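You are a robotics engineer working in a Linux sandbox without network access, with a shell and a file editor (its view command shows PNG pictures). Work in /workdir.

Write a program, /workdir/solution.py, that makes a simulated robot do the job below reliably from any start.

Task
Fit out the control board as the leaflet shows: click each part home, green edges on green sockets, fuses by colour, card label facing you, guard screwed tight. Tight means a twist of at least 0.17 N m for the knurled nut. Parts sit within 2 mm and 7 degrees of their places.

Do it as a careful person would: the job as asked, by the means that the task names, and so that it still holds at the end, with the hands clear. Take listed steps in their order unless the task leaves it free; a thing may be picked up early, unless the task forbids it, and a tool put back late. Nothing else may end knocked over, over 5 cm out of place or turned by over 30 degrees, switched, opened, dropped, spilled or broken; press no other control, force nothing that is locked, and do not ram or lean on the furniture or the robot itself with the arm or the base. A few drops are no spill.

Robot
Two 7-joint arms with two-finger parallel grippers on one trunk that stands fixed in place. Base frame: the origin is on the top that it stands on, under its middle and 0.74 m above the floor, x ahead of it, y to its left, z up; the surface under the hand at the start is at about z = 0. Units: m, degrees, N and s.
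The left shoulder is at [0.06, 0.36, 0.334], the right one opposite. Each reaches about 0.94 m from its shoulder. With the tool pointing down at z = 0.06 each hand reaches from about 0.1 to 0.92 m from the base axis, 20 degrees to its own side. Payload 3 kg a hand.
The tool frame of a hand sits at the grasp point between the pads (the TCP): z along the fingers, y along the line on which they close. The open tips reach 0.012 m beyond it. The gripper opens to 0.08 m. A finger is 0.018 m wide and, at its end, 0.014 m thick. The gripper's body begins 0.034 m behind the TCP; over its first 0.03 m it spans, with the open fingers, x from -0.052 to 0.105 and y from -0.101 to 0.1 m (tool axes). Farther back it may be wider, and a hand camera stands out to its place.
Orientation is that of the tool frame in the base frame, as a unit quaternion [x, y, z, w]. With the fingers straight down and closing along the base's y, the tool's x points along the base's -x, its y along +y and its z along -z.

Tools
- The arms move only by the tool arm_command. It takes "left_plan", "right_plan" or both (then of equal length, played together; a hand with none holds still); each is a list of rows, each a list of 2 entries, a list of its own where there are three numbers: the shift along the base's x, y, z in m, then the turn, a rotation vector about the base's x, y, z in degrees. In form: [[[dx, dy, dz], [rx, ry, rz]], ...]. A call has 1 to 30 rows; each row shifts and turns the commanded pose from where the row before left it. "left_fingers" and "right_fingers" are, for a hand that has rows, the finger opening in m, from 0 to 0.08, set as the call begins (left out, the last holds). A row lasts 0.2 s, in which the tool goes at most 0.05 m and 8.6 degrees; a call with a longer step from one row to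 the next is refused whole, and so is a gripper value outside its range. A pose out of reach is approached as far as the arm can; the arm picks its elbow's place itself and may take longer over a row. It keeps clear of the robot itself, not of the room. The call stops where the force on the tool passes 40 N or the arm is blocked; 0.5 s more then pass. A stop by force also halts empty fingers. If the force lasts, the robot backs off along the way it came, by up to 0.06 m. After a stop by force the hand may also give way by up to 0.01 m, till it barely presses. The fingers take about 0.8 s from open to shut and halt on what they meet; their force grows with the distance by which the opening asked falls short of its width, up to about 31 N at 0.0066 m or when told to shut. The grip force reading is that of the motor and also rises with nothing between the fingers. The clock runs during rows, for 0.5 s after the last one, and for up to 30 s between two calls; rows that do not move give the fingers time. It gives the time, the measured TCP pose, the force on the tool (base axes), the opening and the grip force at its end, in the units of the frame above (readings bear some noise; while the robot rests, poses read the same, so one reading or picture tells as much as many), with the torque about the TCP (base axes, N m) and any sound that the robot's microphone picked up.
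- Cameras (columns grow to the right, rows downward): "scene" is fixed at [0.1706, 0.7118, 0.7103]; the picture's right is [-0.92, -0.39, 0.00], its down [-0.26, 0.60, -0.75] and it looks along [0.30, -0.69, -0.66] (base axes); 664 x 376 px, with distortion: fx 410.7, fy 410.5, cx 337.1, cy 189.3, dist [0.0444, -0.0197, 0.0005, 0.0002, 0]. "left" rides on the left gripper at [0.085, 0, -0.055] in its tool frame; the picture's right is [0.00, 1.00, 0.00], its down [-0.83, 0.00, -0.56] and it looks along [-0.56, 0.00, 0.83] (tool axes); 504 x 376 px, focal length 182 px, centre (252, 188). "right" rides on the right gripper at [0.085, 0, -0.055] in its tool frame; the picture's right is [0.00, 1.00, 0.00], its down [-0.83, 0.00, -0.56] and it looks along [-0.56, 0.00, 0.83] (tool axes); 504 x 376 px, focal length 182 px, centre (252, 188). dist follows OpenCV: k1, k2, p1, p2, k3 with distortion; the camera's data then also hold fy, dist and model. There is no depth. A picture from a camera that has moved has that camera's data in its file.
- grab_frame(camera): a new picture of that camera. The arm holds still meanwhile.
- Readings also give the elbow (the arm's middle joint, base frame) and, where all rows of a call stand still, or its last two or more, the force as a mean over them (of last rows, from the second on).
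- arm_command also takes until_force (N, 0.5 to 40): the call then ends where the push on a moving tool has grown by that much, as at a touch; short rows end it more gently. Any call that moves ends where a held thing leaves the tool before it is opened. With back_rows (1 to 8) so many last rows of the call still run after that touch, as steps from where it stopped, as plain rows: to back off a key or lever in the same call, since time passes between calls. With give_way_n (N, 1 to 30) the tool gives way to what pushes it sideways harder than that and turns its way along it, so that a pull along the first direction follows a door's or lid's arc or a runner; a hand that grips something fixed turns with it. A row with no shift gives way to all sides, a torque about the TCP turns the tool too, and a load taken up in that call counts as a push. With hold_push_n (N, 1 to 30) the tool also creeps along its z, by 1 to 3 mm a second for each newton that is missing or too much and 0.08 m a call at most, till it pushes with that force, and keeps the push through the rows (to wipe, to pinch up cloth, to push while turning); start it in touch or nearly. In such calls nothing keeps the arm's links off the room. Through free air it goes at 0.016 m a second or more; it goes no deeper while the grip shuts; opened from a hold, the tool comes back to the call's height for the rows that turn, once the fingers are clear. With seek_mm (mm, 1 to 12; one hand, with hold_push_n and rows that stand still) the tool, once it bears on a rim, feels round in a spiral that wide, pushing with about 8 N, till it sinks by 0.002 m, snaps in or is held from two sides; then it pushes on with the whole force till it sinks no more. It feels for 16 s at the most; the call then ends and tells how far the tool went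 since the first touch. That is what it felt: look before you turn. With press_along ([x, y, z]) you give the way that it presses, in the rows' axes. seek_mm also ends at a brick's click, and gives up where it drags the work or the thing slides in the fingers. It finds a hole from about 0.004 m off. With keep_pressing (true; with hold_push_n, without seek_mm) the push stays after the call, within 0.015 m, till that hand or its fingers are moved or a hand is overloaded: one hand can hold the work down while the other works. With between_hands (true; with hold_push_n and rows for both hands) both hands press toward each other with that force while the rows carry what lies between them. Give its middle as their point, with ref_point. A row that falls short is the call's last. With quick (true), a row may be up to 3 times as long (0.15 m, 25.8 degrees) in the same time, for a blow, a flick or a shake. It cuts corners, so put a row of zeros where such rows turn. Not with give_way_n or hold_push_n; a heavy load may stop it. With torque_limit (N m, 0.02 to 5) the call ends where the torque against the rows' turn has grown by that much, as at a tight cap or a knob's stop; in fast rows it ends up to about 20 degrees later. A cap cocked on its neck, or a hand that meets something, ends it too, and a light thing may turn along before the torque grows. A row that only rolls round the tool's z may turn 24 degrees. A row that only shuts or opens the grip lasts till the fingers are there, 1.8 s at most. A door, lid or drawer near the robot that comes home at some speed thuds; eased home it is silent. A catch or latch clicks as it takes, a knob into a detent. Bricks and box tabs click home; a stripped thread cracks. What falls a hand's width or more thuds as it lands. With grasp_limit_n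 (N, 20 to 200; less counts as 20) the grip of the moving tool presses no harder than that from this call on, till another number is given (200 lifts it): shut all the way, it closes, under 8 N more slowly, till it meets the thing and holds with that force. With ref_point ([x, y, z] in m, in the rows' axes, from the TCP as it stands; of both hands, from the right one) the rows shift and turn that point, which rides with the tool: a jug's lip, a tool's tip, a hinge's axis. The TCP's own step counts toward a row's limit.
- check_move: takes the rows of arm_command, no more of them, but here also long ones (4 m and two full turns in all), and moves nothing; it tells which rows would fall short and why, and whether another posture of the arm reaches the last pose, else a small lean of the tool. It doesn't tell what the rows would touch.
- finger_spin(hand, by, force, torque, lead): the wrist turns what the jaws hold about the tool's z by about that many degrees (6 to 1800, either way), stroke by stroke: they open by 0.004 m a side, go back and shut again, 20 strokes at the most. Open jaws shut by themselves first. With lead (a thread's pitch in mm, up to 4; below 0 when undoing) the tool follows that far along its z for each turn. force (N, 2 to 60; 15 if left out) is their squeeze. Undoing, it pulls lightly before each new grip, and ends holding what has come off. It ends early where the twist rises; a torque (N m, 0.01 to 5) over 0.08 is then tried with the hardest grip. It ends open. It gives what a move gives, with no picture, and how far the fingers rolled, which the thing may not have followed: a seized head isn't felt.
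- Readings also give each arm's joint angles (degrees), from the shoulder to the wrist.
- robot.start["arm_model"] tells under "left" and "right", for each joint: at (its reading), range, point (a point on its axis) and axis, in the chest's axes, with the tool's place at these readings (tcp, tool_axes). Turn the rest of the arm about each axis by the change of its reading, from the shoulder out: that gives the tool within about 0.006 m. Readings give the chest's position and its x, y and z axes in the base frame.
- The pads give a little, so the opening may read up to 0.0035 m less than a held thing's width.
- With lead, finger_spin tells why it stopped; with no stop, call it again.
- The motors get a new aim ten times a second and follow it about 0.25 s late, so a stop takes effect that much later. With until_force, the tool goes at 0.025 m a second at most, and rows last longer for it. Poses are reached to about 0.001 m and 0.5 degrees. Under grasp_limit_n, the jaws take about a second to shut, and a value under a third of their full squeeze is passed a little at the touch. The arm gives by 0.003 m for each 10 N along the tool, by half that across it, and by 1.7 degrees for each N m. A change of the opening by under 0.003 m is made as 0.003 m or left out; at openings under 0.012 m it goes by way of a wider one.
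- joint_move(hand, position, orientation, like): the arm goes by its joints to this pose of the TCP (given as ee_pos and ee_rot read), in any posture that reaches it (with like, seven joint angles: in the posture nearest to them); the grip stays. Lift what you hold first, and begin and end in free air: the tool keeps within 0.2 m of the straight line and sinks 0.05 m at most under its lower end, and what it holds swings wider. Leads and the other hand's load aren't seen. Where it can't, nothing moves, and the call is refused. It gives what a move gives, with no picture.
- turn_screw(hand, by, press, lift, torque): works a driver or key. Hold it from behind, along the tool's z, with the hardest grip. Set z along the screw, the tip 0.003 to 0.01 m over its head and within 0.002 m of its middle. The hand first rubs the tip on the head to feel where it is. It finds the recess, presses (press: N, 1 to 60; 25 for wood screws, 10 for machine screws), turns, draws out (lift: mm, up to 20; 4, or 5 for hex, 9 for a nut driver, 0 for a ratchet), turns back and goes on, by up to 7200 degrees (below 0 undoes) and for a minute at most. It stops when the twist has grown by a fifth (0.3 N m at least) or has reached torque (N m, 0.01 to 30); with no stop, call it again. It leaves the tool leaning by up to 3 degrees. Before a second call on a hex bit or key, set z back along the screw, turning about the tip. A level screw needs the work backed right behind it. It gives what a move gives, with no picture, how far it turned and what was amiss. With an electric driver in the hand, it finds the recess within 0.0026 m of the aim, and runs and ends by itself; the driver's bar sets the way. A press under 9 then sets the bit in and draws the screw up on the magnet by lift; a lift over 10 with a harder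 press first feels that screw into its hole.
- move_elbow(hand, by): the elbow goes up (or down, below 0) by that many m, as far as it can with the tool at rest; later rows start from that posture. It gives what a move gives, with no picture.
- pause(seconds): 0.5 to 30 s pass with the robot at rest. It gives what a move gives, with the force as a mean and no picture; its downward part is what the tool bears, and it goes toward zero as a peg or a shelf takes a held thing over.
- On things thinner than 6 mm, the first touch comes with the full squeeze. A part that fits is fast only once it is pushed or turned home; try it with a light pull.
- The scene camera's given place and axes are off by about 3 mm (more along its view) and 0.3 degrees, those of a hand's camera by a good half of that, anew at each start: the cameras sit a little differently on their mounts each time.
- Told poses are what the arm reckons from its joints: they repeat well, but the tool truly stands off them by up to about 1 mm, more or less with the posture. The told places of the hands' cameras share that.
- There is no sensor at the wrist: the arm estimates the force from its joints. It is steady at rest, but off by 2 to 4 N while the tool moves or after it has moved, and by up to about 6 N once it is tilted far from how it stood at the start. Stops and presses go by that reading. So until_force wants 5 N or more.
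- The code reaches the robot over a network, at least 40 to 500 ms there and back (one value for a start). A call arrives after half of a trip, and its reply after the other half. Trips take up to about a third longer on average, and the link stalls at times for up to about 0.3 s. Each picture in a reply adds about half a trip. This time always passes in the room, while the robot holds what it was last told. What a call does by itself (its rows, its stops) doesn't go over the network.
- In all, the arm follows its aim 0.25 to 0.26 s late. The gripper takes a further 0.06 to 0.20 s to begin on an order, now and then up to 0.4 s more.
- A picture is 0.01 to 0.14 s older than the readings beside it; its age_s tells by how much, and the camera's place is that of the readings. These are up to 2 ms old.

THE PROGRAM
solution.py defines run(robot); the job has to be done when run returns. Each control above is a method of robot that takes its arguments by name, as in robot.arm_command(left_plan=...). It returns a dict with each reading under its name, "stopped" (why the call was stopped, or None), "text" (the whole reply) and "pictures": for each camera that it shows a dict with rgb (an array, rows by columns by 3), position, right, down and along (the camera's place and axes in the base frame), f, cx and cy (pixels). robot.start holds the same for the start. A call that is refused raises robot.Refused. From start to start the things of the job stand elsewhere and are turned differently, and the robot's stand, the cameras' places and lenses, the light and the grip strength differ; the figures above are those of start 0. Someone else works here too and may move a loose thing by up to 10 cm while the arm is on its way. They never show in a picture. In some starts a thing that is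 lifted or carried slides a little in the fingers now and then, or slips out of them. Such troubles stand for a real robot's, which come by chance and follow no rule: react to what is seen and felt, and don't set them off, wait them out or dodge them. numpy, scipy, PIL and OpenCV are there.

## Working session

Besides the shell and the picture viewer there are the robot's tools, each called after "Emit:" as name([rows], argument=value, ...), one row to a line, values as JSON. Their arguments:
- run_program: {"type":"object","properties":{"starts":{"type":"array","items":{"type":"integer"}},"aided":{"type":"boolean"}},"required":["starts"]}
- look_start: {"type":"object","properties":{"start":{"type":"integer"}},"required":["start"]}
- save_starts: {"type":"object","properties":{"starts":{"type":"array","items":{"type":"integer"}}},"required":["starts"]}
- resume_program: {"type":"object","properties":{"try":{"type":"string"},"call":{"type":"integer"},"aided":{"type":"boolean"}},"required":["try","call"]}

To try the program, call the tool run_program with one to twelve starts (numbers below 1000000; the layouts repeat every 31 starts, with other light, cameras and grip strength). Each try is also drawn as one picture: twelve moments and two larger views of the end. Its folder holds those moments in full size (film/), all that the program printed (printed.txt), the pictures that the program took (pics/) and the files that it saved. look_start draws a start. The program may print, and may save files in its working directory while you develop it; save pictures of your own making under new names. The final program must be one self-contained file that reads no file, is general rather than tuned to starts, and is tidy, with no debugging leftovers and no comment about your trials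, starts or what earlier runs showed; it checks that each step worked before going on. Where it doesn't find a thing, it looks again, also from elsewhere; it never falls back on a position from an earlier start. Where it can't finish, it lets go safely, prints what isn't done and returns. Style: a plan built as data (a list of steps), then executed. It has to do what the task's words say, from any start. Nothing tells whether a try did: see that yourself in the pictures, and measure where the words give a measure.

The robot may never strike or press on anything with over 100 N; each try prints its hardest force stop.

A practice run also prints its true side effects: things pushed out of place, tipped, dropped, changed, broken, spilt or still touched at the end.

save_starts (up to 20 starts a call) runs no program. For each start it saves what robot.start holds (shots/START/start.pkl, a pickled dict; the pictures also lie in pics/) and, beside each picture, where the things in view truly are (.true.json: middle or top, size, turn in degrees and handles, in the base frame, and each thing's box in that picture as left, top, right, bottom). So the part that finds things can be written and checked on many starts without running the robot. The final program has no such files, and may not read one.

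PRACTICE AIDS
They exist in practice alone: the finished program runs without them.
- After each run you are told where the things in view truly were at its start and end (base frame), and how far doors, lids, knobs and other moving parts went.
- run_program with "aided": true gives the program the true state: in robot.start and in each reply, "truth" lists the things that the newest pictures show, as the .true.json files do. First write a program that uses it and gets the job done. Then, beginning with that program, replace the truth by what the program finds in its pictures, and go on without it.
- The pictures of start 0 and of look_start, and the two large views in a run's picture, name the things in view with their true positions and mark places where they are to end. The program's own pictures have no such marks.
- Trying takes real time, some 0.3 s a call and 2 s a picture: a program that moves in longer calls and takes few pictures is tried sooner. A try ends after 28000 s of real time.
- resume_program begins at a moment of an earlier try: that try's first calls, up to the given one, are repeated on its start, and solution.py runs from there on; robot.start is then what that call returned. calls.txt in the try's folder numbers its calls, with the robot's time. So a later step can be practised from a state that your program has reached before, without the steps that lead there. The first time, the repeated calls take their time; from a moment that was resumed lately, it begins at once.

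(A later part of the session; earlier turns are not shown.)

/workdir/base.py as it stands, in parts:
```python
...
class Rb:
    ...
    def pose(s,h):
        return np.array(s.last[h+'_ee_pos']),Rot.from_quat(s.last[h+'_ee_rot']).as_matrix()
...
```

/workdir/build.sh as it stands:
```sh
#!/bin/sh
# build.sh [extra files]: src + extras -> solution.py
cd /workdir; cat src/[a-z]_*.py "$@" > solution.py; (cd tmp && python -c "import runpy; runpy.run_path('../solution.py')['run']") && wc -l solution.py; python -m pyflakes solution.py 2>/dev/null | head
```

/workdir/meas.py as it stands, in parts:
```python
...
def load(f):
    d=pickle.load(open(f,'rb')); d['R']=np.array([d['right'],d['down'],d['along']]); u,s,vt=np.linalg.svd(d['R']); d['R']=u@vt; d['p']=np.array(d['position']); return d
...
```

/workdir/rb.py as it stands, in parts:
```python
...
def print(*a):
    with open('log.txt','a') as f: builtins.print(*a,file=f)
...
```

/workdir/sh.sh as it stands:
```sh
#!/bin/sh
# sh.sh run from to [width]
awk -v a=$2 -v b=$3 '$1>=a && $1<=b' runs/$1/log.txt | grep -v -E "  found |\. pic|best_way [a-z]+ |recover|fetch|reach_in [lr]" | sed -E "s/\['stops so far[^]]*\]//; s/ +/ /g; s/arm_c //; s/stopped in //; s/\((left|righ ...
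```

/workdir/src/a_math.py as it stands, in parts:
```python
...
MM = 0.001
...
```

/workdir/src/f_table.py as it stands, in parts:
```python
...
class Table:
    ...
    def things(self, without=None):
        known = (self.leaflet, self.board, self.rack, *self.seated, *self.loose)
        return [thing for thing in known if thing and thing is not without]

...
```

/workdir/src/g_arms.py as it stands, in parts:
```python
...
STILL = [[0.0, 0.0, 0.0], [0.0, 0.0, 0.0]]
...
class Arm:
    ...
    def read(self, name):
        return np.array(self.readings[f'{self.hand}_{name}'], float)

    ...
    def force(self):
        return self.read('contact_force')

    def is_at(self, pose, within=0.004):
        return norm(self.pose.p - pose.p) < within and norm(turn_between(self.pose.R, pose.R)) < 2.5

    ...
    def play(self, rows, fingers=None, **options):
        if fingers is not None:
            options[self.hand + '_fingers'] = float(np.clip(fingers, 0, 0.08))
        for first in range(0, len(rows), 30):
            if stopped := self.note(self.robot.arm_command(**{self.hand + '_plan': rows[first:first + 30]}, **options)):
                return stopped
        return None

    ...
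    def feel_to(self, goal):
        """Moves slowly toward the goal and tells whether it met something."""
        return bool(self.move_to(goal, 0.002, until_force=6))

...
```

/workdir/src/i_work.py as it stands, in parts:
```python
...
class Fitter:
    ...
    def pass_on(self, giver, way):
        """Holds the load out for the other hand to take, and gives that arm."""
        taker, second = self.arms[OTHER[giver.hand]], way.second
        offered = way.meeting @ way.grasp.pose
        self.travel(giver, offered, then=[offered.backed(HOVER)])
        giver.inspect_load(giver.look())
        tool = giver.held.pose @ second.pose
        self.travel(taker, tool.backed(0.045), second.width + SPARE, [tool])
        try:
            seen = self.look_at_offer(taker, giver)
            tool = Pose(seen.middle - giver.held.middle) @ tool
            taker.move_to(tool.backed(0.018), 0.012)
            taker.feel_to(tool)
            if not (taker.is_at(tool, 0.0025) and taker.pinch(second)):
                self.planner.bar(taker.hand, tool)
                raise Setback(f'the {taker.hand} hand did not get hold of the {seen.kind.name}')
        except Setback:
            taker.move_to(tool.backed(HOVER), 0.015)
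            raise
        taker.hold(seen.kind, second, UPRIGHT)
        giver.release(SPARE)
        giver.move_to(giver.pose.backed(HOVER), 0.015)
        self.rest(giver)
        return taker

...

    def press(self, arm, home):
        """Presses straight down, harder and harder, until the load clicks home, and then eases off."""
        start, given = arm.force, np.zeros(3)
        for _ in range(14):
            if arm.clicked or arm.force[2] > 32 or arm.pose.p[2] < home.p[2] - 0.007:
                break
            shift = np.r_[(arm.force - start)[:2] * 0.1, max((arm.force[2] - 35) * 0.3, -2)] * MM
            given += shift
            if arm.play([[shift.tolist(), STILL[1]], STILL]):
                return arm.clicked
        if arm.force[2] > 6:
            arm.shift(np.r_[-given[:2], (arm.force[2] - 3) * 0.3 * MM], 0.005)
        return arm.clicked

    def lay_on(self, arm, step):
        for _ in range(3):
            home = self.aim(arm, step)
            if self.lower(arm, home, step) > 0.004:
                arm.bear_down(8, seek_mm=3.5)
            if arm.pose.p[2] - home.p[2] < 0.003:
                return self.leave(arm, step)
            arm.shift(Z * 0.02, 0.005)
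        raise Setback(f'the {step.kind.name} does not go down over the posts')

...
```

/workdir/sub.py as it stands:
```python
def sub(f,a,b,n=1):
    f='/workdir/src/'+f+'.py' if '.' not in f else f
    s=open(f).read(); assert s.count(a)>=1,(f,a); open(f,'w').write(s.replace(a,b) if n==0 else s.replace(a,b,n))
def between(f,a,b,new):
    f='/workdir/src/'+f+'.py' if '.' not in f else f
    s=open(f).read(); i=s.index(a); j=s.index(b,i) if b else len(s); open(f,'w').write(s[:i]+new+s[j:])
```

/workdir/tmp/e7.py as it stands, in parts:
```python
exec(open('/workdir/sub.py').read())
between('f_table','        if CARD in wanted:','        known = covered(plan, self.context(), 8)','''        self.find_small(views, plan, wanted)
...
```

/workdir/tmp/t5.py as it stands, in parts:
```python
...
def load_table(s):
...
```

```bash
cd /workdir && cat > tmp/m1.py <<'E'
import pickle,glob,sys
for d in sorted(glob.glob('runs/03[014]_*')):
    fs=sorted(glob.glob(d+'/p*.pkl'))
    out={}
    for f in fs[-12:]:
        t=pickle.load(open(f,'rb')).get('truth') or []
        for x in t:
            if 'module' in x['name']: out[f[-8:-4]]=(x['centre'],x.get('tilt'),x.get('size'))
    print(d, list(out.values())[-1:] )
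E
./py tmp/m1.py; ./sh.sh 034_start190 484 505 220
```

```text
runs/030_start124 [([0.285, 0.082, 0.023], 0, [0.026, 0.032, 0.014])]
runs/030_start125 [([0.285, 0.132, 0.024], 1, [0.026, 0.032, 0.014])]
runs/030_start127 [([0.285, 0.032, 0.024], 0, [0.026, 0.032, 0.014])]
runs/030_start130 [([0.285, 0.182, 0.024], 0, [0.026, 0.032, 0.014])]
runs/030_start134 [([0.285, 0.082, 0.023], 0, [0.026, 0.032, 0.014])]
runs/030_start139 [([0.285, -0.018, 0.024], 0, [0.026, 0.032, 0.014])]
runs/030_start142 [([0.285, -0.018, 0.023], 1, [0.026, 0.032, 0.014])]
runs/030_start146 [([0.285, 0.182, 0.023], 0, [0.026, 0.032, 0.014])]
runs/031_start156 [([0.285, 0.132, 0.023], 0, [0.026, 0.032, 0.014])]
runs/031_start159 [([0.255, 0.368, 0.007], 0, [0.026, 0.032, 0.014])]
runs/031_start162 [([0.235, 0.132, 0.024], 1, [0.026, 0.032, 0.014])]
runs/031_start163 [([0.285, 0.082, 0.024], 1, [0.026, 0.032, 0.014])]
runs/031_start166 [([0.235, 0.032, 0.023], 0, [0.026, 0.032, 0.014])]
runs/031_start167 [([0.285, 0.082, 0.023], 1, [0.026, 0.032, 0.014])]
runs/031_start168 [([0.36, 0.372, 0.007], 0, [0.026, 0.032, 0.014])]
runs/031_start169 [([0.428, 0.437, 0.007], 0, [0.026, 0.032, 0.014])]
runs/031_start172 [([0.235, 0.032, 0.023], 0, [0.026, 0.032, 0.014])]
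runs/031_start174 [([0.285, 0.182, 0.024], 0, [0.026, 0.032, 0.014])]
runs/031_start178 [([0.285, 0.082, 0.023], 0, [0.026, 0.032, 0.014])]
runs/031_start185 [([0.285, 0.082, 0.024], 2, [0.026, 0.032, 0.014])]
runs/034_start190 [([0.185, 0.082, 0.025], 0, [0.026, 0.032, 0.014])]
runs/034_start199 [([0.285, 0.182, 0.023], 1, [0.026, 0.032, 0.014])]
runs/034_start200 [([0.428, 0.437, 0.007], 0, [0.026, 0.032, 0.014])]
runs/034_start206 [([0.285, -0.018, 0.024], 0, [0.026, 0.032, 0.014])]
runs/034_start207 [([0.285, 0.082, 0.023], 1, [0.026, 0.032, 0.014])]
runs/034_start210 [([0.285, -0.018, 0.023], 0, [0.026, 0.032, 0.014])]
runs/034_start211 [([0.285, -0.018, 0.023], 0, [0.026, 0.032, 0.014])]
runs/034_start212 [([0.285, 0.032, 0.024], 1, [0.026, 0.032, 0.014])]
runs/034_start213 [([0.376, 0.174, 0.007], 0, [0.026, 0.032, 0.014])]
runs/034_start214 [([0.285, 0.132, 0.023], 0, [0.026, 0.032, 0.014])]
runs/034_start215 [([0.285, -0.018, 0.024], 1, [0.026, 0.032, 0.014])]
runs/034_start216 [([0.285, 0.082, 0.023], 1, [0.026, 0.032, 0.014])]
484 . r 13 force=6 -> [300.6 260.7 17.8]y4 l0,-0 F [2.0, 0.0, 1.1] op 0.0436 0.0 
484 reach_in = True
485 . r 1 fingers=0.0 -> [300.6 260.8 17.9]y4 l0,-0 F [2.1, 0.0, 1.1] op 0.031 27.0 
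485 take = True
486 . r 8 -> [300.8 260.1 94.4]y4 l0,-0 F [0.4, -0.5, -0.3] op 0.031 26.4 
486 click_home right wireless module
486 gauge right wireless module
486 aim right wireless module
486 travel right [185.5 81.2 60.4]y-90 l0,-0
487 . r joint 0 -> [271.5 223.7 99.2]y70 l0,1 F [1.5, -0.1, 0.1] op 0.031 26.9 
488 . r joint 0 -> [242.2 182.8 102.6]y136 l0,1 F [1.0, 0.5, -0.4] op 0.031 26.8 
489 . r joint 0 -> [212.9 135.2 103.5]y-157 l0,1 F [0.9, -0.4, -1.0] op 0.031 26.7 
490 . r joint 0 -> [185.3 81.2 100.6]y-90 l-0,0 F [1.7, 0.4, 1.3] op 0.031 26.4 
491 . r joint 0 -> [186.0 81.2 60.4]y-90 l-0,-0 F [0.1, 0.3, 1.9] op 0.031 26.8 
493 inspect_load . .
493 load [0.7 0.1 -0.1] sw0.0 s0.72
493 TRUTH wireless module [0.186, 0.082, 0.049] -90.0 0 err [0.1 -0.1 0.2]
493 aim = [185.4 80.5 33.8]y-90 l-0,-0
493 lower right [185.6 80.5 33.8]y-70 l-0,-0 wireless module
494 . r 3 -> [185.3 81.0 44.3]y-70 l0,-0 F [0.5, 0.4, 0.5] op 0.031 27.2 
495 . r 7 force=6 -> [185.3 80.2 40.4]y-70 l0,-0 F [0.6, -0.1, 1.4] op 0.031 27.1 row 4 : TOUCH
496 . r 3 n=6 -> [185.4 80.5 40.4]y-70 l0,-0 F [0.3, -1.4, 6.3] op 0.031 26.7 
496 lower = 0.0066
496 gauge = [185.4 81.1 34.4]y-90 l-0,-0
496 lower right [185.4 81.1 34.4]y-90 l-0,-0 wireless module
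497 . r 1 -> [185.0 80.6 43.2]y-70 l0,-0 F [0.6, 0.7, -1.1] op 0.031 26.9 
498 . r 3 -> [185.3 81.3 45.5]y-90 l0,0 F [0.6, 0.7, -1.0] op 0.031 26.7 
499 . r 8 force=6 -> [185.2 81.0 41.1]y-90 l0,-0 F [-0.3, -0.2, 0.1] op 0.031 27.2 row 4 : TOUCH
500 . r 3 n=6 -> [185.5 81.3 39.5]y-90 l0,-0 F [-0.3, -1.8, 5.7] op 0.031 26.7 
500 lower = 0.0051
501 . r 3 n=10 mm=1.2 -> [184.7 80.9 35.6]y-90 l0,0 F [0.3, -0.6, 1.1] op 0.031 27.0 row 3 : it sank and bears again, or is held from two sides ['the right tool went since the first touch: [-0.0006, 0.0, -0.0038]', 'hear
501 press right [185.4 81.1 34.4]y-90 l-0,-0
501 press = True
501 leave right wireless module
502 . r 1 fingers=0.0396 -> [184.7 80.9 35.6]y-90 l0,0 F [0.6, -0.3, 0.8] op 0.04 0.1 
503 . r 4 -> [184.4 80.7 85.6]y-90 l0,0 F [1.0, 0.3, 0.0] op 0.04 0.0 
503 carry_out = True
503 carry_out memory card .
503 best_way = Way(295 left memory card[77.1 -153.1 20.9]h-102 up[0. 0. 1.] s0.73 w2.1 meet None aside None)
503 take left memory card[77.1 -153.1 20.9]h-102 up[0. 0. 1.] s0.73 .
503 travel right [240.0 -710.0 330.0]y-60 l0,-0
504 . r joint 0 -> [453.1 -159.6 190.8]y157 l-8,-3 F [-0.1, 0.3, 0.4] op 0.04 0.1 
505 . r joint 0 -> [441.9 -465.1 297.2]y45 l-6,2 F [-0.8, 0.6, -0.3] op 0.04 0.1 
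```

```bash
cd /workdir && grep -n "PRINT" runs/034_*/log.txt | cut -c1-200
```

```text
runs/034_start199/log.txt:340: 183  355.8   PRINT driver Y: the stepper driver is no longer where it was
runs/034_start200/log.txt:475: 254  478.5   PRINT driver X: no stepper driver is found within reach
runs/034_start200/log.txt:576: 309  610.2   PRINT driver X: the left hand did not get hold of the stepper driver
runs/034_start200/log.txt:656: 350  660.2   PRINT driver X: no stepper driver is found within reach
runs/034_start200/log.txt:730: 387  735.2   PRINT driver X: no stepper driver is found within reach
runs/034_start200/log.txt:806: 425  813.2   PRINT driver X: no stepper driver is found within reach
runs/034_start200/log.txt:882: 463  889.1   PRINT driver X: no stepper driver is found within reach
runs/034_start200/log.txt:957: 501  966.3   PRINT driver X: no stepper driver is found within reach
runs/034_start200/log.txt:1032: 538 1043.0   PRINT driver X: no stepper driver is found within reach
runs/034_start200/log.txt:1035: 538 1043.0  PRINT Not done: driver X, blue fuse, yellow fuse, wireless module, memory card, guard, right nut, left nut
runs/034_start207/log.txt:323: 171  288.7   PRINT driver Y: the stepper driver slipped out of the right hand
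runs/034_start207/log.txt:993: 542  893.1   PRINT right nut: the knurled nut slipped out of the left hand
runs/034_start210/log.txt:91:  46   96.2   PRINT driver E1: the left hand did not get hold of the stepper driver
runs/034_start210/log.txt:161:  86  164.8   PRINT driver E1: the stepper driver slipped out of the left hand
runs/034_start210/log.txt:263: 139  274.4   PRINT driver E1: the stepper driver slipped out of the right hand
runs/034_start212/log.txt:574: 313  575.0   PRINT yellow fuse: the left hand did not get hold of the yellow fuse
runs/034_start212/log.txt:670: 363  688.0   PRINT yellow fuse: the left hand did not get hold of the yellow fuse
runs/034_start213/log.txt:312: 169  345.9   PRINT driver Z: the stepper driver slipped out of the right hand
runs/034_start213/log.txt:776: 432  801.1   PRINT yellow fuse: no yellow fuse is found within reach
runs/034_start213/log.txt:857: 474  867.8   PRINT yellow fuse: no yellow fuse is found within reach
runs/034_start213/log.txt:932: 511  943.9   PRINT yellow fuse: no yellow fuse is found within reach
runs/034_start213/log.txt:1007: 548 1021.0   PRINT yellow fuse: no yellow fuse is found within reach
runs/034_start213/log.txt:1082: 585 1098.4   PRINT yellow fuse: no yellow fuse is found within reach
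runs/034_start213/log.txt:1157: 622 1176.7   PRINT yellow fuse: no yellow fuse is found within reach
runs/034_start213/log.txt:1232: 659 1252.5   PRINT yellow fuse: no yellow fuse is found within reach
runs/034_start213/log.txt:1307: 696 1327.3   PRINT yellow fuse: no yellow fuse is found within reach
runs/034_start213/log.txt:1310: 696 1327.3  PRINT Not done: yellow fuse, wireless module, memory card, guard, right nut, left nut
runs/034_start214/log.txt:726: 405  693.5   PRINT yellow fuse: the left hand does not get to [0.29 0.18 0.07]
runs/034_start214/log.txt:1093: 600 1090.5   PRINT right nut: the left hand did not get hold of the knurled nut
runs/034_start215/log.txt:387: 212  342.4   PRINT driver Y: the stepper driver slipped out of the right hand
runs/034_start216/log.txt:347: 193  349.6   PRINT driver Z: the stepper driver slipped out of the right hand
runs/034_start216/log.txt:450: 247  456.4   PRINT driver Z: the stepper driver slipped out of the right hand
runs/034_start216/log.txt:872: 482  875.7   PRINT blue fuse: the left hand did not get hold of the blue fuse
runs/034_start216/log.txt:969: 533  975.0   PRINT blue fuse: the left hand did not get hold of the blue fuse
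runs/034_start216/log.txt:1068: 586 1082.1   PRINT blue fuse: the left hand did not get hold of the blue fuse
runs/034_start216/log.txt:1167: 639 1184.4   PRINT blue fuse: the left hand did not get hold of the blue fuse
runs/034_start216/log.txt:1266: 692 1285.1   PRINT blue fuse: the left hand did not get hold of the blue fuse
runs/034_start216/log.txt:1364: 744 1384.5   PRINT blue fuse: the left hand did not get hold of the blue fuse
```

```bash
cd /workdir && ./sh.sh 034_start210 40 46 200; echo; ./sh.sh 034_start212 305 313 200; echo;  ./sh.sh 034_start212 355 363 200
```

```text
40 . l joint 0 -> [309.2 37.3 253.6]y-125 l-4,41 F [0.9, -0.3, -0.3] op 0.0249 0.1 
41 . l joint 0 -> [439.7 -206.7 154.6]y-90 l-49,0 F [0.7, -1.9, 0.4] op 0.0249 0.1 
42 look_at_offer left right
43 look_at_offer = driver[440.4 -251.3 114.9]h-90 up[0.75 0. 0.66] s0.49
43 TRUTH driver [0.44, -0.25, 0.115] -90.0 52 err [0.4 -1.3 -0.1]
44 . l 3 -> [439.7 -227.6 136.3]y-90 l-48,0 F [0.9, -1.9, -0.3] op 0.0249 0.2 
45 . l 9 force=6 -> [441.4 -240.0 126.6]y-90 l-49,0 F [-0.2, -0.7, 2.4] op 0.0249 0.0 
46 . l 4 -> [441.2 -196.5 162.2]y-90 l-48,-0 F [0.9, -2.2, -1.3] op 0.0249 0.0 
46 PRINT driver E1: the left hand did not get hold of the driver
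46 travel left [240.0 710.0 330.0]y60 l0,-0

305 . l 1 fingers=0.0333 -> [239.7 710.6 330.1]y60 l-0,-0 F [-0.6, 0.0, -0.9] op 0.0338 0.1 
306 . l joint 0 -> [520.0 364.4 249.3]y23 l4,0 F [0.1, -0.2, -1.3] op 0.0338 0.1 
307 . l joint 0 -> [282.8 -90.1 145.3]y-15 l0,-0 F [0.6, -0.5, -1.4] op 0.0338 0.0 
308 . l joint 0 -> [281.9 -89.9 75.0]y-15 l0,-0 F [-0.3, -0.1, 0.1] op 0.0338 0.0 
309 look_again left yellow fuse[283.0 -89.0 3.2]h60 up[0. 1. 0.05] s0.74
310 look_again = yellow fuse[283.3 -89.3 3.1]h60 up[0. 1. 0.05] s0.80
310 TRUTH fuse [0.283, -0.089, 0.002] 60.0 87 err [0.3 -0.3 1.1]
311 . l 3 -> [283.8 -90.5 40.2]y-15 l-0,0 F [0.0, -0.6, 0.6] op 0.0338 0.1 
312 . l 12 force=6 -> [283.5 -90.5 26.8]y-15 l0,-0 F [-0.3, 0.2, 0.0] op 0.0338 0.0 row 9 : TOUCH
312 reach_in = False
313 . l 3 -> [282.5 -90.0 74.8]y-15 l0,-0 F [0.1, -0.6, -1.7] op 0.0338 0.0 
313 PRINT yellow fuse: the left hand did not get hold of the yellow fuse
313 travel left [240.0 710.0 330.0]y60 l0,-0

355 . r joint 0 -> [240.7 -709.5 330.1]y-60 l0,-0 F [1.3, 1.1, 0.4] op 0.0794 0.0 
355 best_way = Way(695 left yellow fuse[283.0 -88.7 2.6]h60 up[0. 1. 0.05] s0.78 w24.4 meet None aside [350.3 -200.1 1.7]y-90 l1,-93)
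355 take left yellow fuse[283.0 -88.7 2.6]h60 up[0. 1. 0.05] s0.78 .
355 travel left [300.8 -117.2 68.7]y-60 l26,15 0.0364 .
356 . l 1 fingers=0.0364 -> [240.1 710.3 329.8]y60 l-0,0 F [-0.2, -0.7, -1.2] op 0.0361 0.1 
357 . l joint 0 -> [547.2 366.5 235.2]y1 l5,15 F [0.3, -0.3, -1.5] op 0.0361 0.0 
358 . l joint 0 -> [300.5 -116.8 69.5]y-60 l26,15 F [-0.4, -0.4, -2.3] op 0.0361 0.1 
359 look_again left yellow fuse[283.0 -88.7 2.6]h60 up[0. 1. 0.05] s0.78
360 look_again = yellow fuse[284.6 -89.6 2.5]h60 up[0. 1. 0.05] s0.82
360 TRUTH fuse [0.283, -0.089, 0.002] 60.0 87 err [1.6 -0.6 0.5]
361 . l 3 -> [293.9 -103.5 38.1]y-60 l26,15 F [-0.3, -1.0, -1.1] op 0.0361 0.0 
362 . l 12 force=6 -> [287.3 -93.2 21.2]y-60 l26,15 F [-0.5, -1.2, 0.1] op 0.0361 0.0 row 12 : TOUCH
362 reach_in = False
363 . l 3 -> [302.2 -118.4 68.0]y-60 l26,15 F [0.6, 0.8, -1.9] op 0.0361 0.1 
363 PRINT yellow fuse: the left hand did not get hold of the yellow fuse
363 travel left [240.0 710.0 330.0]y60 l0,-0
```

```bash
cd /workdir && cat sub.py tmp/t6.py tmp/b14.py
```

```text
def sub(f,a,b,n=1):
    f='/workdir/src/'+f+'.py' if '.' not in f else f
    s=open(f).read(); assert s.count(a)>=1,(f,a); open(f,'w').write(s.replace(a,b) if n==0 else s.replace(a,b,n))
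def between(f,a,b,new):
    f='/workdir/src/'+f+'.py' if '.' not in f else f
    s=open(f).read(); i=s.index(a); j=s.index(b,i) if b else len(s); open(f,'w').write(s[:i]+new+s[j:])
exec(open('/workdir/tmp/t5.py').read().split("if __name__")[0])
np.set_printoptions(precision=0)
def go(tb,st,hand,goal,then=(),opening=30,load=None,tag=''):
    other=st[OTHER[hand]]
    ob=placed(hand_blocks(0.03),tool_at(OTHER[hand],other))+[Block(Pose(b[:3]),np.array([0,0,0.05]),0.055) for b in arm_balls(OTHER[hand],other)]
    ch=easy_chain(hand,[goal,*then])
    if ch is None: return ' NOCHAIN'+tag
    balls=hand_balls(opening)
    if load: balls=np.vstack([balls,balls_in(load.blocks)])
    t=time.time(); w=route(hand,st[hand],ch[0],balls,tb.blocks()+TABLE_TOP+ob); t=time.time()-t
    if not w: st[hand]=ch[0]; return f' NOROUTE{tag}({t:.1f})'
    d=abs(np.diff(np.vstack([st[hand],w]),axis=0)).max(1).sum(); st[hand]=ch[0]; T.append((t,len(w),d))
    return f' {tag}{len(w)}/{d:.0f}' if len(w)>3 or t>3 else ''
for s in map(int,sys.argv[1:]):
    tb=load_table(s); pl=Planner(tb); T=[]; o=f'{s}:'
    st={h:easy_chain(h,[rest_pose(h)])[0] for h in SIDES}
    for step in PLAN:
        for it in range(3):
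            w=pl.best_way(step)
            if not w: o+=f' [{step.name} NONE]'; break
            h=w.hand; o+=f" {step.kind.name.split()[-1][:2]}{h[0].upper()}{'>' if w.meeting else '~' if w.aside else ''}{w.cost:.0f}"
            o+=go(tb,st,OTHER[h],rest_pose(OTHER[h]),tag='r')
            hover,*on=approach(w.thing.pose@w.grasp.pose)
            o+=go(tb,st,h,hover,on,round((w.grasp.width+SPARE)/MM),tag='t')
            tb.loose.remove(w.thing); st[h]=easy_chain(h,[hover,*on])[-1]
            load=Thing(step.kind,w.grasp.pose.inverse()); g=w.grasp
            if w.aside:
                tool=w.aside@g.pose; o+=go(tb,st,h,tool.backed(HOVER).raised(LIFT),[tool.raised(LIFT),tool],round(g.width/MM),load,'p'); tb.loose.append(Thing(step.kind,step.kind.settled(w.aside))); continue
            if w.meeting:
                o+=go(tb,st,h,w.meeting@g.pose,[(w.meeting@g.pose).backed(HOVER)],round(g.width/MM),load,'o')
                g=w.second; tool=w.meeting@g.pose; o+=go(tb,st,OTHER[h],tool.backed(0.045),[tool],round((g.width+SPARE)/MM),None,'m')
                st[OTHER[h]]=easy_chain(OTHER[h],[tool.backed(0.045),tool])[-1]; st[h]=easy_chain(h,[w.meeting@w.grasp.pose,(w.meeting@w.grasp.pose).backed(HOVER)])[-1]
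                o+=go(tb,st,h,rest_pose(h),tag='R'); h=OTHER[h]; load=Thing(step.kind,g.pose.inverse())
            e,seat=pl.seating(h,load.pose,g.width,step); home=tb.board.pose@seat@load.pose.inverse()
            o+=go(tb,st,h,home.raised(step.rim+0.02),[home],round(g.width/MM),load,'s')
            st[h]=easy_chain(h,[home.raised(0.05)])[0]
            break
        tb.seated.append(Thing(step.kind,tb.board.pose@step.seat))
    T=np.array(T); print(o,'| t max %.1f mean %.2f, legs %.1f, deg %.0f'%(T[:,0].max(),*T.mean(0)),flush=True)
exec(open('/workdir/tmp/scn.py').read())
for a in sys.argv[1:]:
    run,n,*k=a.split(':'); tb,step=scene(run,int(n)); step=PLAN[int(k[0])] if k else step; tb.loose=[t for t in tb.loose if t.kind in [s.kind for s in PLAN[PLAN.index(step):]]]; pl=Planner(tb); t0=time.time(); w=pl.best_way(step); print(a,step.name,wd(w),'t%.0f'%(time.time()-t0))
    for th in [t for t in tb.loose if t.kind is step.kind]:
        print('  ',desc(th))
        for h in SIDES:
            for w in pl.rough_takes(th,h,3):
                tool=th.pose@w.grasp.pose
                print('     ',h,round(w.cost),'g%.0f'%w.grasp.cost,'w%.1f'%(w.grasp.width*1e3),'bite %.1f'%(bite(th,tool)*1e3),'miss %.1f'%(1e3*max(missed(th,t) for t in astray(tool))),(tool.p*1e3).round(),tool.R[:,2].round(2),tool.R[:,1].round(2),'base %.0f'%(1e3*clearances(carried(hand_balls(round((w.grasp.width+SPARE)/MM)),approach(tool)),BASE_BLOCKS).min()))
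```

```bash
cd /workdir && cat > tmp/e1.py <<'E'
exec(open('/workdir/sub.py').read())
between('i_work','    def press(self','    def lay_on','''    def press(self, arm, home):
        """Presses straight down, harder and harder, until the load has clicked and bears firmly, and then eases off."""
        start, given = arm.force, np.zeros(3)
        for _ in range(14):
            if arm.force[2] > (13 if arm.clicked else 32) or arm.pose.p[2] < home.p[2] - 0.007:
                break
            shift = np.r_[(arm.force - start)[:2] * 0.1, max((arm.force[2] - 35) * 0.3, -2)] * MM
            given += shift
            if arm.play([[shift.tolist(), STILL[1]], STILL]):
                return arm.clicked
        if arm.force[2] > 6:
            arm.shift(np.r_[-given[:2], (arm.force[2] - 3) * 0.3 * MM], 0.005)
        return arm.clicked

''')
sub('i_work','''            taker.feel_to(tool)
            if not (taker.is_at''','''            if not (taker.feel_to(tool) or taker.is_at(tool, 0.0015)):
                taker.feel_to(tool)
            if not (taker.is_at''')
E
python tmp/e1.py; ./build.sh hook.py; cat tmp/t5.py | head -30; ./py tmp/t6.py 30
```

```text
2201 solution.py
exec(open('/workdir/dev.py').read())
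K={k.name:k for k in (DRIVER,BLUE_FUSE,YELLOW_FUSE,MODULE,CARD,GUARD,NUT,BOARD,RACK,LEAFLET)}
def load_table(s):
    d=pk(f'/workdir/tmp/tb{s}.pkl'); tb=Table(); tb.clutter=[Block(Pose(p,R),h,r) for p,R,h,r in d['clutter']]
    for n,p,R in d['things']:
        t=Thing(K[n],Pose(p,R))
        if t.kind is BOARD: tb.board=t
        elif t.kind is RACK: tb.rack=t
        elif t.kind is LEAFLET: tb.leaflet=t
        else: tb.loose.append(t)
    return tb
if __name__=='__main__':
  for k in (DRIVER,BLUE_FUSE,MODULE,CARD):
    if len(sys.argv)<2: print(k.name,[[int(can_pass(a,b)) for b in k.fitting] for a in k.passing])
  for s in map(int,sys.argv[1:]):
    tb=load_table(s); pl=Planner(tb); o=f'{s}:'; t0=time.time()
    for st in PLAN:
        for it in range(3):
            w=pl.best_way(st)
            if not w: o+=f' [{st.name} NONE]'; break
            o+=f" {st.kind.name.split()[-1][:2]}{w.hand[0].upper()}{'>' if w.meeting else '~' if w.aside else ''}{w.cost:.0f}"
            tb.loose.remove(w.thing)
            if w.aside: tb.loose.append(Thing(st.kind,w.aside))
            else: break
        tb.seated.append(Thing(st.kind,tb.board.pose@st.seat))
    print(o,'t%.0f'%(time.time()-t0),flush=True)
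30: drR>84 drR>339 drR~302 drL>65 drL~304 drL>63 [driver X NONE] [blue fuse NONE] fuL~463 fuL>108 moL~713 moR83 caL208 guL29 nuL126 nuL~351 nuR132 | t max 0.4 mean 0.10, legs 1.8, deg 107
```

```bash
cd /workdir && cat tmp/scn.py; grep -n "best_way =" runs/034_start216/log.txt | cut -c1-220; grep "  found" runs/034_start216/log.txt | head -16 | cut -c1-150
```

```text
exec(open('/workdir/tmp/t8.py').read().split("if __name__")[0])
KINDS={k.name:k for k in (DRIVER,BLUE_FUSE,YELLOW_FUSE,MODULE,CARD,GUARD,NUT,BOARD,RACK,LEAFLET)}
def desc(t): return f'{t.kind.name.split()[-1]}{(t.middle*1e3).round().astype(int)} up{t.pose.R[2].round(2)} s{t.share:.2f}'
def wd(w): return w and (round(w.cost),w.hand,desc(w.thing),'meet' if w.meeting else '','aside' if w.aside else '')
def scene(run,n):
    g=f'/workdir/tmp/scene_{run}_{n}.pkl'; P=lambda t:t and (t.kind.name,t.pose.p,t.pose.R,t.share); U=lambda t:t and Thing(KINDS[t[0]],Pose(t[1],t[2]),t[3])
    if not os.path.exists(g):
        S=surveys(run); f=f'/workdir/tmp/board{run}.pkl'
        if not os.path.exists(f): b=replay(run,S[0])[0].board; pickle.dump((b.pose.p,b.pose.R),open(f,'wb'))
        s=min(S,key=lambda s:abs(s['n']-n)); tb,V=replay(run,s,Thing(BOARD,Pose(*pk(f))))
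        pickle.dump((s['step'],[P(t) for t in (tb.leaflet,tb.board,tb.rack)],[P(t) for t in tb.loose],[P(t) for t in tb.seated],[(b.pose.p,b.pose.R,b.half,b.radius) for b in tb.clutter]),open(g,'wb'))
    step,big,loose,seated,cl=pk(g); tb=Table(); tb.leaflet,tb.board,tb.rack=map(U,big); tb.loose=list(map(U,loose)); tb.seated=list(map(U,seated)); tb.clutter=[Block(Pose(p,R),h,r) for p,R,h,r in cl]
    return tb,PLAN[step]
52:  22   25.0    best_way = Way(84 right stepper driver[378.3 301.3 7.4]h174 up[ 0.97  0.   -0.26] s0.67 w20.4 meet [440.0 -258.7 111.3]y-90 l135,0 aside None) cpu 1.9
135:  68  123.7    best_way = Way(362 right stepper driver[223.0 239.7 8.1]h-112 up[ 0.97  0.   -0.26] s0.79 w20.4 meet [440.0 -258.7 111.3]y-90 l135,0 aside None) cpu 0.1
147:  74  134.4    best_way = Way(283 right stepper driver[146.6 142.3 7.4]h175 up[ 0.97  0.   -0.26] s0.68 w20.6 meet None aside [401.1 -68.5 10.5]y85 l-75,7) cpu 9.8
174:  91  174.0    best_way = Way(67 left stepper driver[400.0 -80.0 7.4]h-95 up[ 0.97  0.   -0.26] s1.00 w20.4 meet [440.0 258.7 111.3]y90 l-135,0 aside None) cpu 0.1
261: 140  246.6    best_way = Way(414 right stepper driver[223.0 239.7 8.1]h-112 up[ 0.97  0.   -0.26] s0.79 w22.9 meet None aside [330.9 -87.1 10.5]y-142 l46,-59) cpu 14.4
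289: 158  288.8    best_way = Way(69 left stepper driver[340.0 -80.0 7.4]h38 up[ 0.97  0.   -0.26] s1.00 w20.4 meet [440.0 258.7 111.3]y90 l-135,0 aside None) cpu 0.1
428: 235  405.7    best_way = Way(285 right stepper driver[400.3 69.8 10.8]h-152 up[ 0.    0.97 -0.26] s0.76 w15.2 meet [375.2 -253.8 113.2]y75 l87,96 aside None) cpu 2.0
529: 287  510.4    best_way = Way(66 left stepper driver[339.2 -98.6 7.4]h-54 up[ 0.97  0.   -0.26] s0.78 w20.4 meet [440.0 258.7 111.3]y90 l-135,0 aside None) cpu 0.1
611: 332  608.8    best_way = Way(300 right stepper driver[282.5 367.9 9.0]h-64 up[ 0.97  0.   -0.26] s0.76 w20.6 meet None aside [269.6 -145.1 10.5]y-154 l33,-67) cpu 8.0
639: 350  642.2    best_way = Way(69 left stepper driver[280.0 -140.0 7.4]h26 up[ 0.97  0.   -0.26] s1.00 w20.4 meet [440.0 258.7 111.3]y90 l-135,0 aside None) cpu 0.0
730: 403  723.9    best_way = Way(300 left stepper driver[433.2 219.9 9.0]h-58 up[ 0.97  0.   -0.26] s0.64 w22.9 meet None aside [429.8 125.4 10.5]y152 l-35,-66) cpu 8.9
759: 421  760.1    best_way = Way(62 left stepper driver[440.0 120.0 7.4]h-28 up[ 0.97  0.   -0.26] s1.00 w20.4 meet [440.0 258.7 111.3]y90 l-135,0 aside None) cpu 0.0
843: 468  828.0    best_way = Way(586 left blue fuse[103.7 -110.4 7.0]h-140 up[0.   1.   0.05] s0.38 w21.3 meet None aside [406.2 -87.4 1.7]y40 l71,60) cpu 12.2
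859: 476  854.7    best_way = Way(633 left blue fuse[102.0 -111.9 4.1]h-146 up[-0.18  0.98  0.02] s0.58 w21.8 meet None aside [408.8 -84.2 3.9]y75 l39,82) cpu 12.6
953: 524  931.8    best_way = Way(707 left blue fuse[104.1 -111.9 6.0]h31 up[ 0.39 -0.92  0.01] s0.64 w24.1 meet None aside [408.5 -84.6 5.9]y-96 l43,80) cpu 18.8
1049: 574 1028.9    best_way = Way(842 left blue fuse[104.4 -111.9 5.7]h-150 up[-0.36  0.93  0.03] s0.58 w25.5 meet None aside [404.9 -88.3 5.4]y52 l79,47) cpu 15.6
1148: 627 1137.2    best_way = Way(1500 left blue fuse[98.2 -119.3 2.2]h-165 up[0.   1.   0.05] s0.67 w19.5 meet None aside [282.4 -149.4 1.7]y15 l90,24) cpu 8.3
1247: 680 1238.2    best_way = Way(1265 left blue fuse[100.8 -124.3 2.2]h-163 up[0.   1.   0.05] s0.67 w25.3 meet None aside [407.1 -86.6 1.7]y47 l64,68) cpu 10.7
1346: 733 1337.8    best_way = Way(1376 left blue fuse[125.5 -157.9 2.2]h-142 up[0.   1.   0.05] s0.60 w23.2 meet None aside [326.0 -87.6 1.7]y38 l73,58) cpu 10.5
1443: 784 1441.8    best_way = Way(1358 right blue fuse[129.3 -159.9 2.2]h-159 up[0.   1.   0.05] s0.70 w25.3 meet None aside [283.5 -149.0 1.7]y21 l87,34) cpu 10.3
1474: 805 1509.7    best_way = Way(103 left blue fuse[280.0 -140.0 2.2]h-159 up[0.   1.   0.05] s1.00 w17.5 meet [439.9 258.8 111.8]y-179 l-134,-1 aside None) cpu 0.0
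1493: 816 1527.5    best_way = Way(102 left blue fuse[281.7 -134.0 2.2]h-130 up[0.   1.   0.05] s0.90 w17.5 meet [439.9 258.8 111.8]y-179 l-134,-1 aside None) cpu 0.0
1575: 861 1590.5    best_way = Way(265 right yellow fuse[213.9 43.3 3.3]h-18 up[0.   1.   0.05] s0.76 w17.5 meet [439.9 -258.8 111.8]y-1 l134,-1 aside None) cpu 1.6
1660: 909 1659.6    best_way = Way(559 left wireless module[107.5 238.1 7.1]h116 up[0. 0. 1.] s0.72 w32.0 meet None aside [200.0 40.0 0.0]y-94 l0,0) cpu 11.8
1687: 926 1696.7    best_way = Way(86 right wireless module[200.0 40.0 6.3]h86 up[0. 0. 1.] s1.00 w31.6 meet None aside None) cpu 0.0
1750: 960 1763.4    best_way = Way(248 left memory card[159.2 -148.7 20.8]h-56 up[0. 0. 1.] s0.49 w2.1 meet None aside None) cpu 0.3
1809: 990 1811.1    best_way = Way(30 left guard[329.5 -224.5 3.7]h74 up[0. 0. 1.] s0.76 w37.6 meet None aside None) cpu 0.0
1849:1008 1842.2    best_way = Way(127 left knurled nut[259.0 -76.5 7.2]h6 up[0. 0. 1.] s0.81 w24.6 meet None aside None) cpu 0.9
1980:1111 2006.8    best_way = Way(355 left knurled nut[236.0 -280.6 7.2]h-2 up[0. 0. 1.] s0.89 w23.8 meet None aside [400.0 -80.0 0.0]y178 l0,0) cpu 12.4
2006:1127 2043.9    best_way = Way(136 right knurled nut[400.0 -80.0 7.2]h-2 up[0. 0. 1.] s1.00 w24.6 meet None aside None) cpu 0.4
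  22   25.0     found leaflet[610.0 -44.0 132.0]h3 up[0. 0. 1.] s1.00
  22   25.0     found board[316.5 90.6 30.0]h-0 up[0. 0. 1.] s0.49
  22   25.0     found rack[127.0 -106.7 9.7]h-60 up[0. 0. 1.] s0.31
  22   25.0     found guard[330.0 -223.5 3.2]h75 up[0. 0. 1.] s0.82
  22   25.0     found knurled nut[236.0 -280.9 7.2]h-1 up[0. 0. 1.] s0.88
  22   25.0     found stepper driver[223.0 239.7 8.1]h-112 up[ 0.97  0.   -0.26] s0.79
  22   25.0     found stepper driver[282.4 368.6 8.2]h-64 up[ 0.97  0.   -0.26] s0.77
  22   25.0     found stepper driver[433.4 220.3 7.6]h-58 up[ 0.97  0.   -0.26] s0.76
  22   25.0     found yellow fuse[213.8 43.1 2.5]h-16 up[0.   1.   0.05] s0.74
  22   25.0     found wireless module[107.0 238.5 6.6]h116 up[0. 0. 1.] s0.73
  22   25.0     found knurled nut[257.9 -76.7 7.2]h-1 up[0. 0. 1.] s0.72
  22   25.0     found stepper driver[146.6 142.3 7.4]h175 up[ 0.97  0.   -0.26] s0.68
  22   25.0     found memory card[152.0 -150.0 21.5]h-60 up[0. 0. 1.] s0.67
  22   25.0     found stepper driver[378.3 301.3 7.4]h174 up[ 0.97  0.   -0.26] s0.67
  22   25.0     found blue fuse[104.8 -110.7 7.0]h-136 up[0.   1.   0.05] s0.45
 235  405.7     found leaflet[610.0 -44.0 132.0]h3 up[0. 0. 1.] s1.00
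```

```bash
cd /workdir && cat > tmp/c30.py <<'E'
exec(open('/workdir/tmp/t5.py').read().split("if __name__")[0])
tb=load_table(30)
for t in tb.things(): print(t.kind.name,(t.middle*1e3).round(),t.pose.R[2].round(2))
E
./py tmp/c30.py; ls shots | head -40 | tr '\n' ' '
```

```text
leaflet [608. -44. 132.] [0. 0. 1.]
board [316.  90.  31.] [0. 0. 1.]
rack [ 127. -107.   10.] [0. 0. 1.]
guard [ 329. -223.    4.] [0. 0. 1.]
memory card [ 152. -151.   21.] [0. 0. 1.]
stepper driver [434. 220.   8.] [ 0.97  0.   -0.26]
stepper driver [379. 301.   7.] [ 0.97  0.   -0.26]
stepper driver [283. 368.   9.] [ 0.97  0.   -0.26]
stepper driver [224. 239.   8.] [ 0.97  0.   -0.26]
yellow fuse [215.  42.   2.] [0.   1.   0.05]
wireless module [108. 237.   7.] [0. 0. 1.]
knurled nut [259. -77.   8.] [0. 0. 1.]
knurled nut [ 236. -280.    7.] [0. 0. 1.]
0 1 10 11 12 13 14 15 16 17 18 19 2 20 21 22 23 24 25 26 27 28 29 3 30 4 5 6 7 8 9 
```

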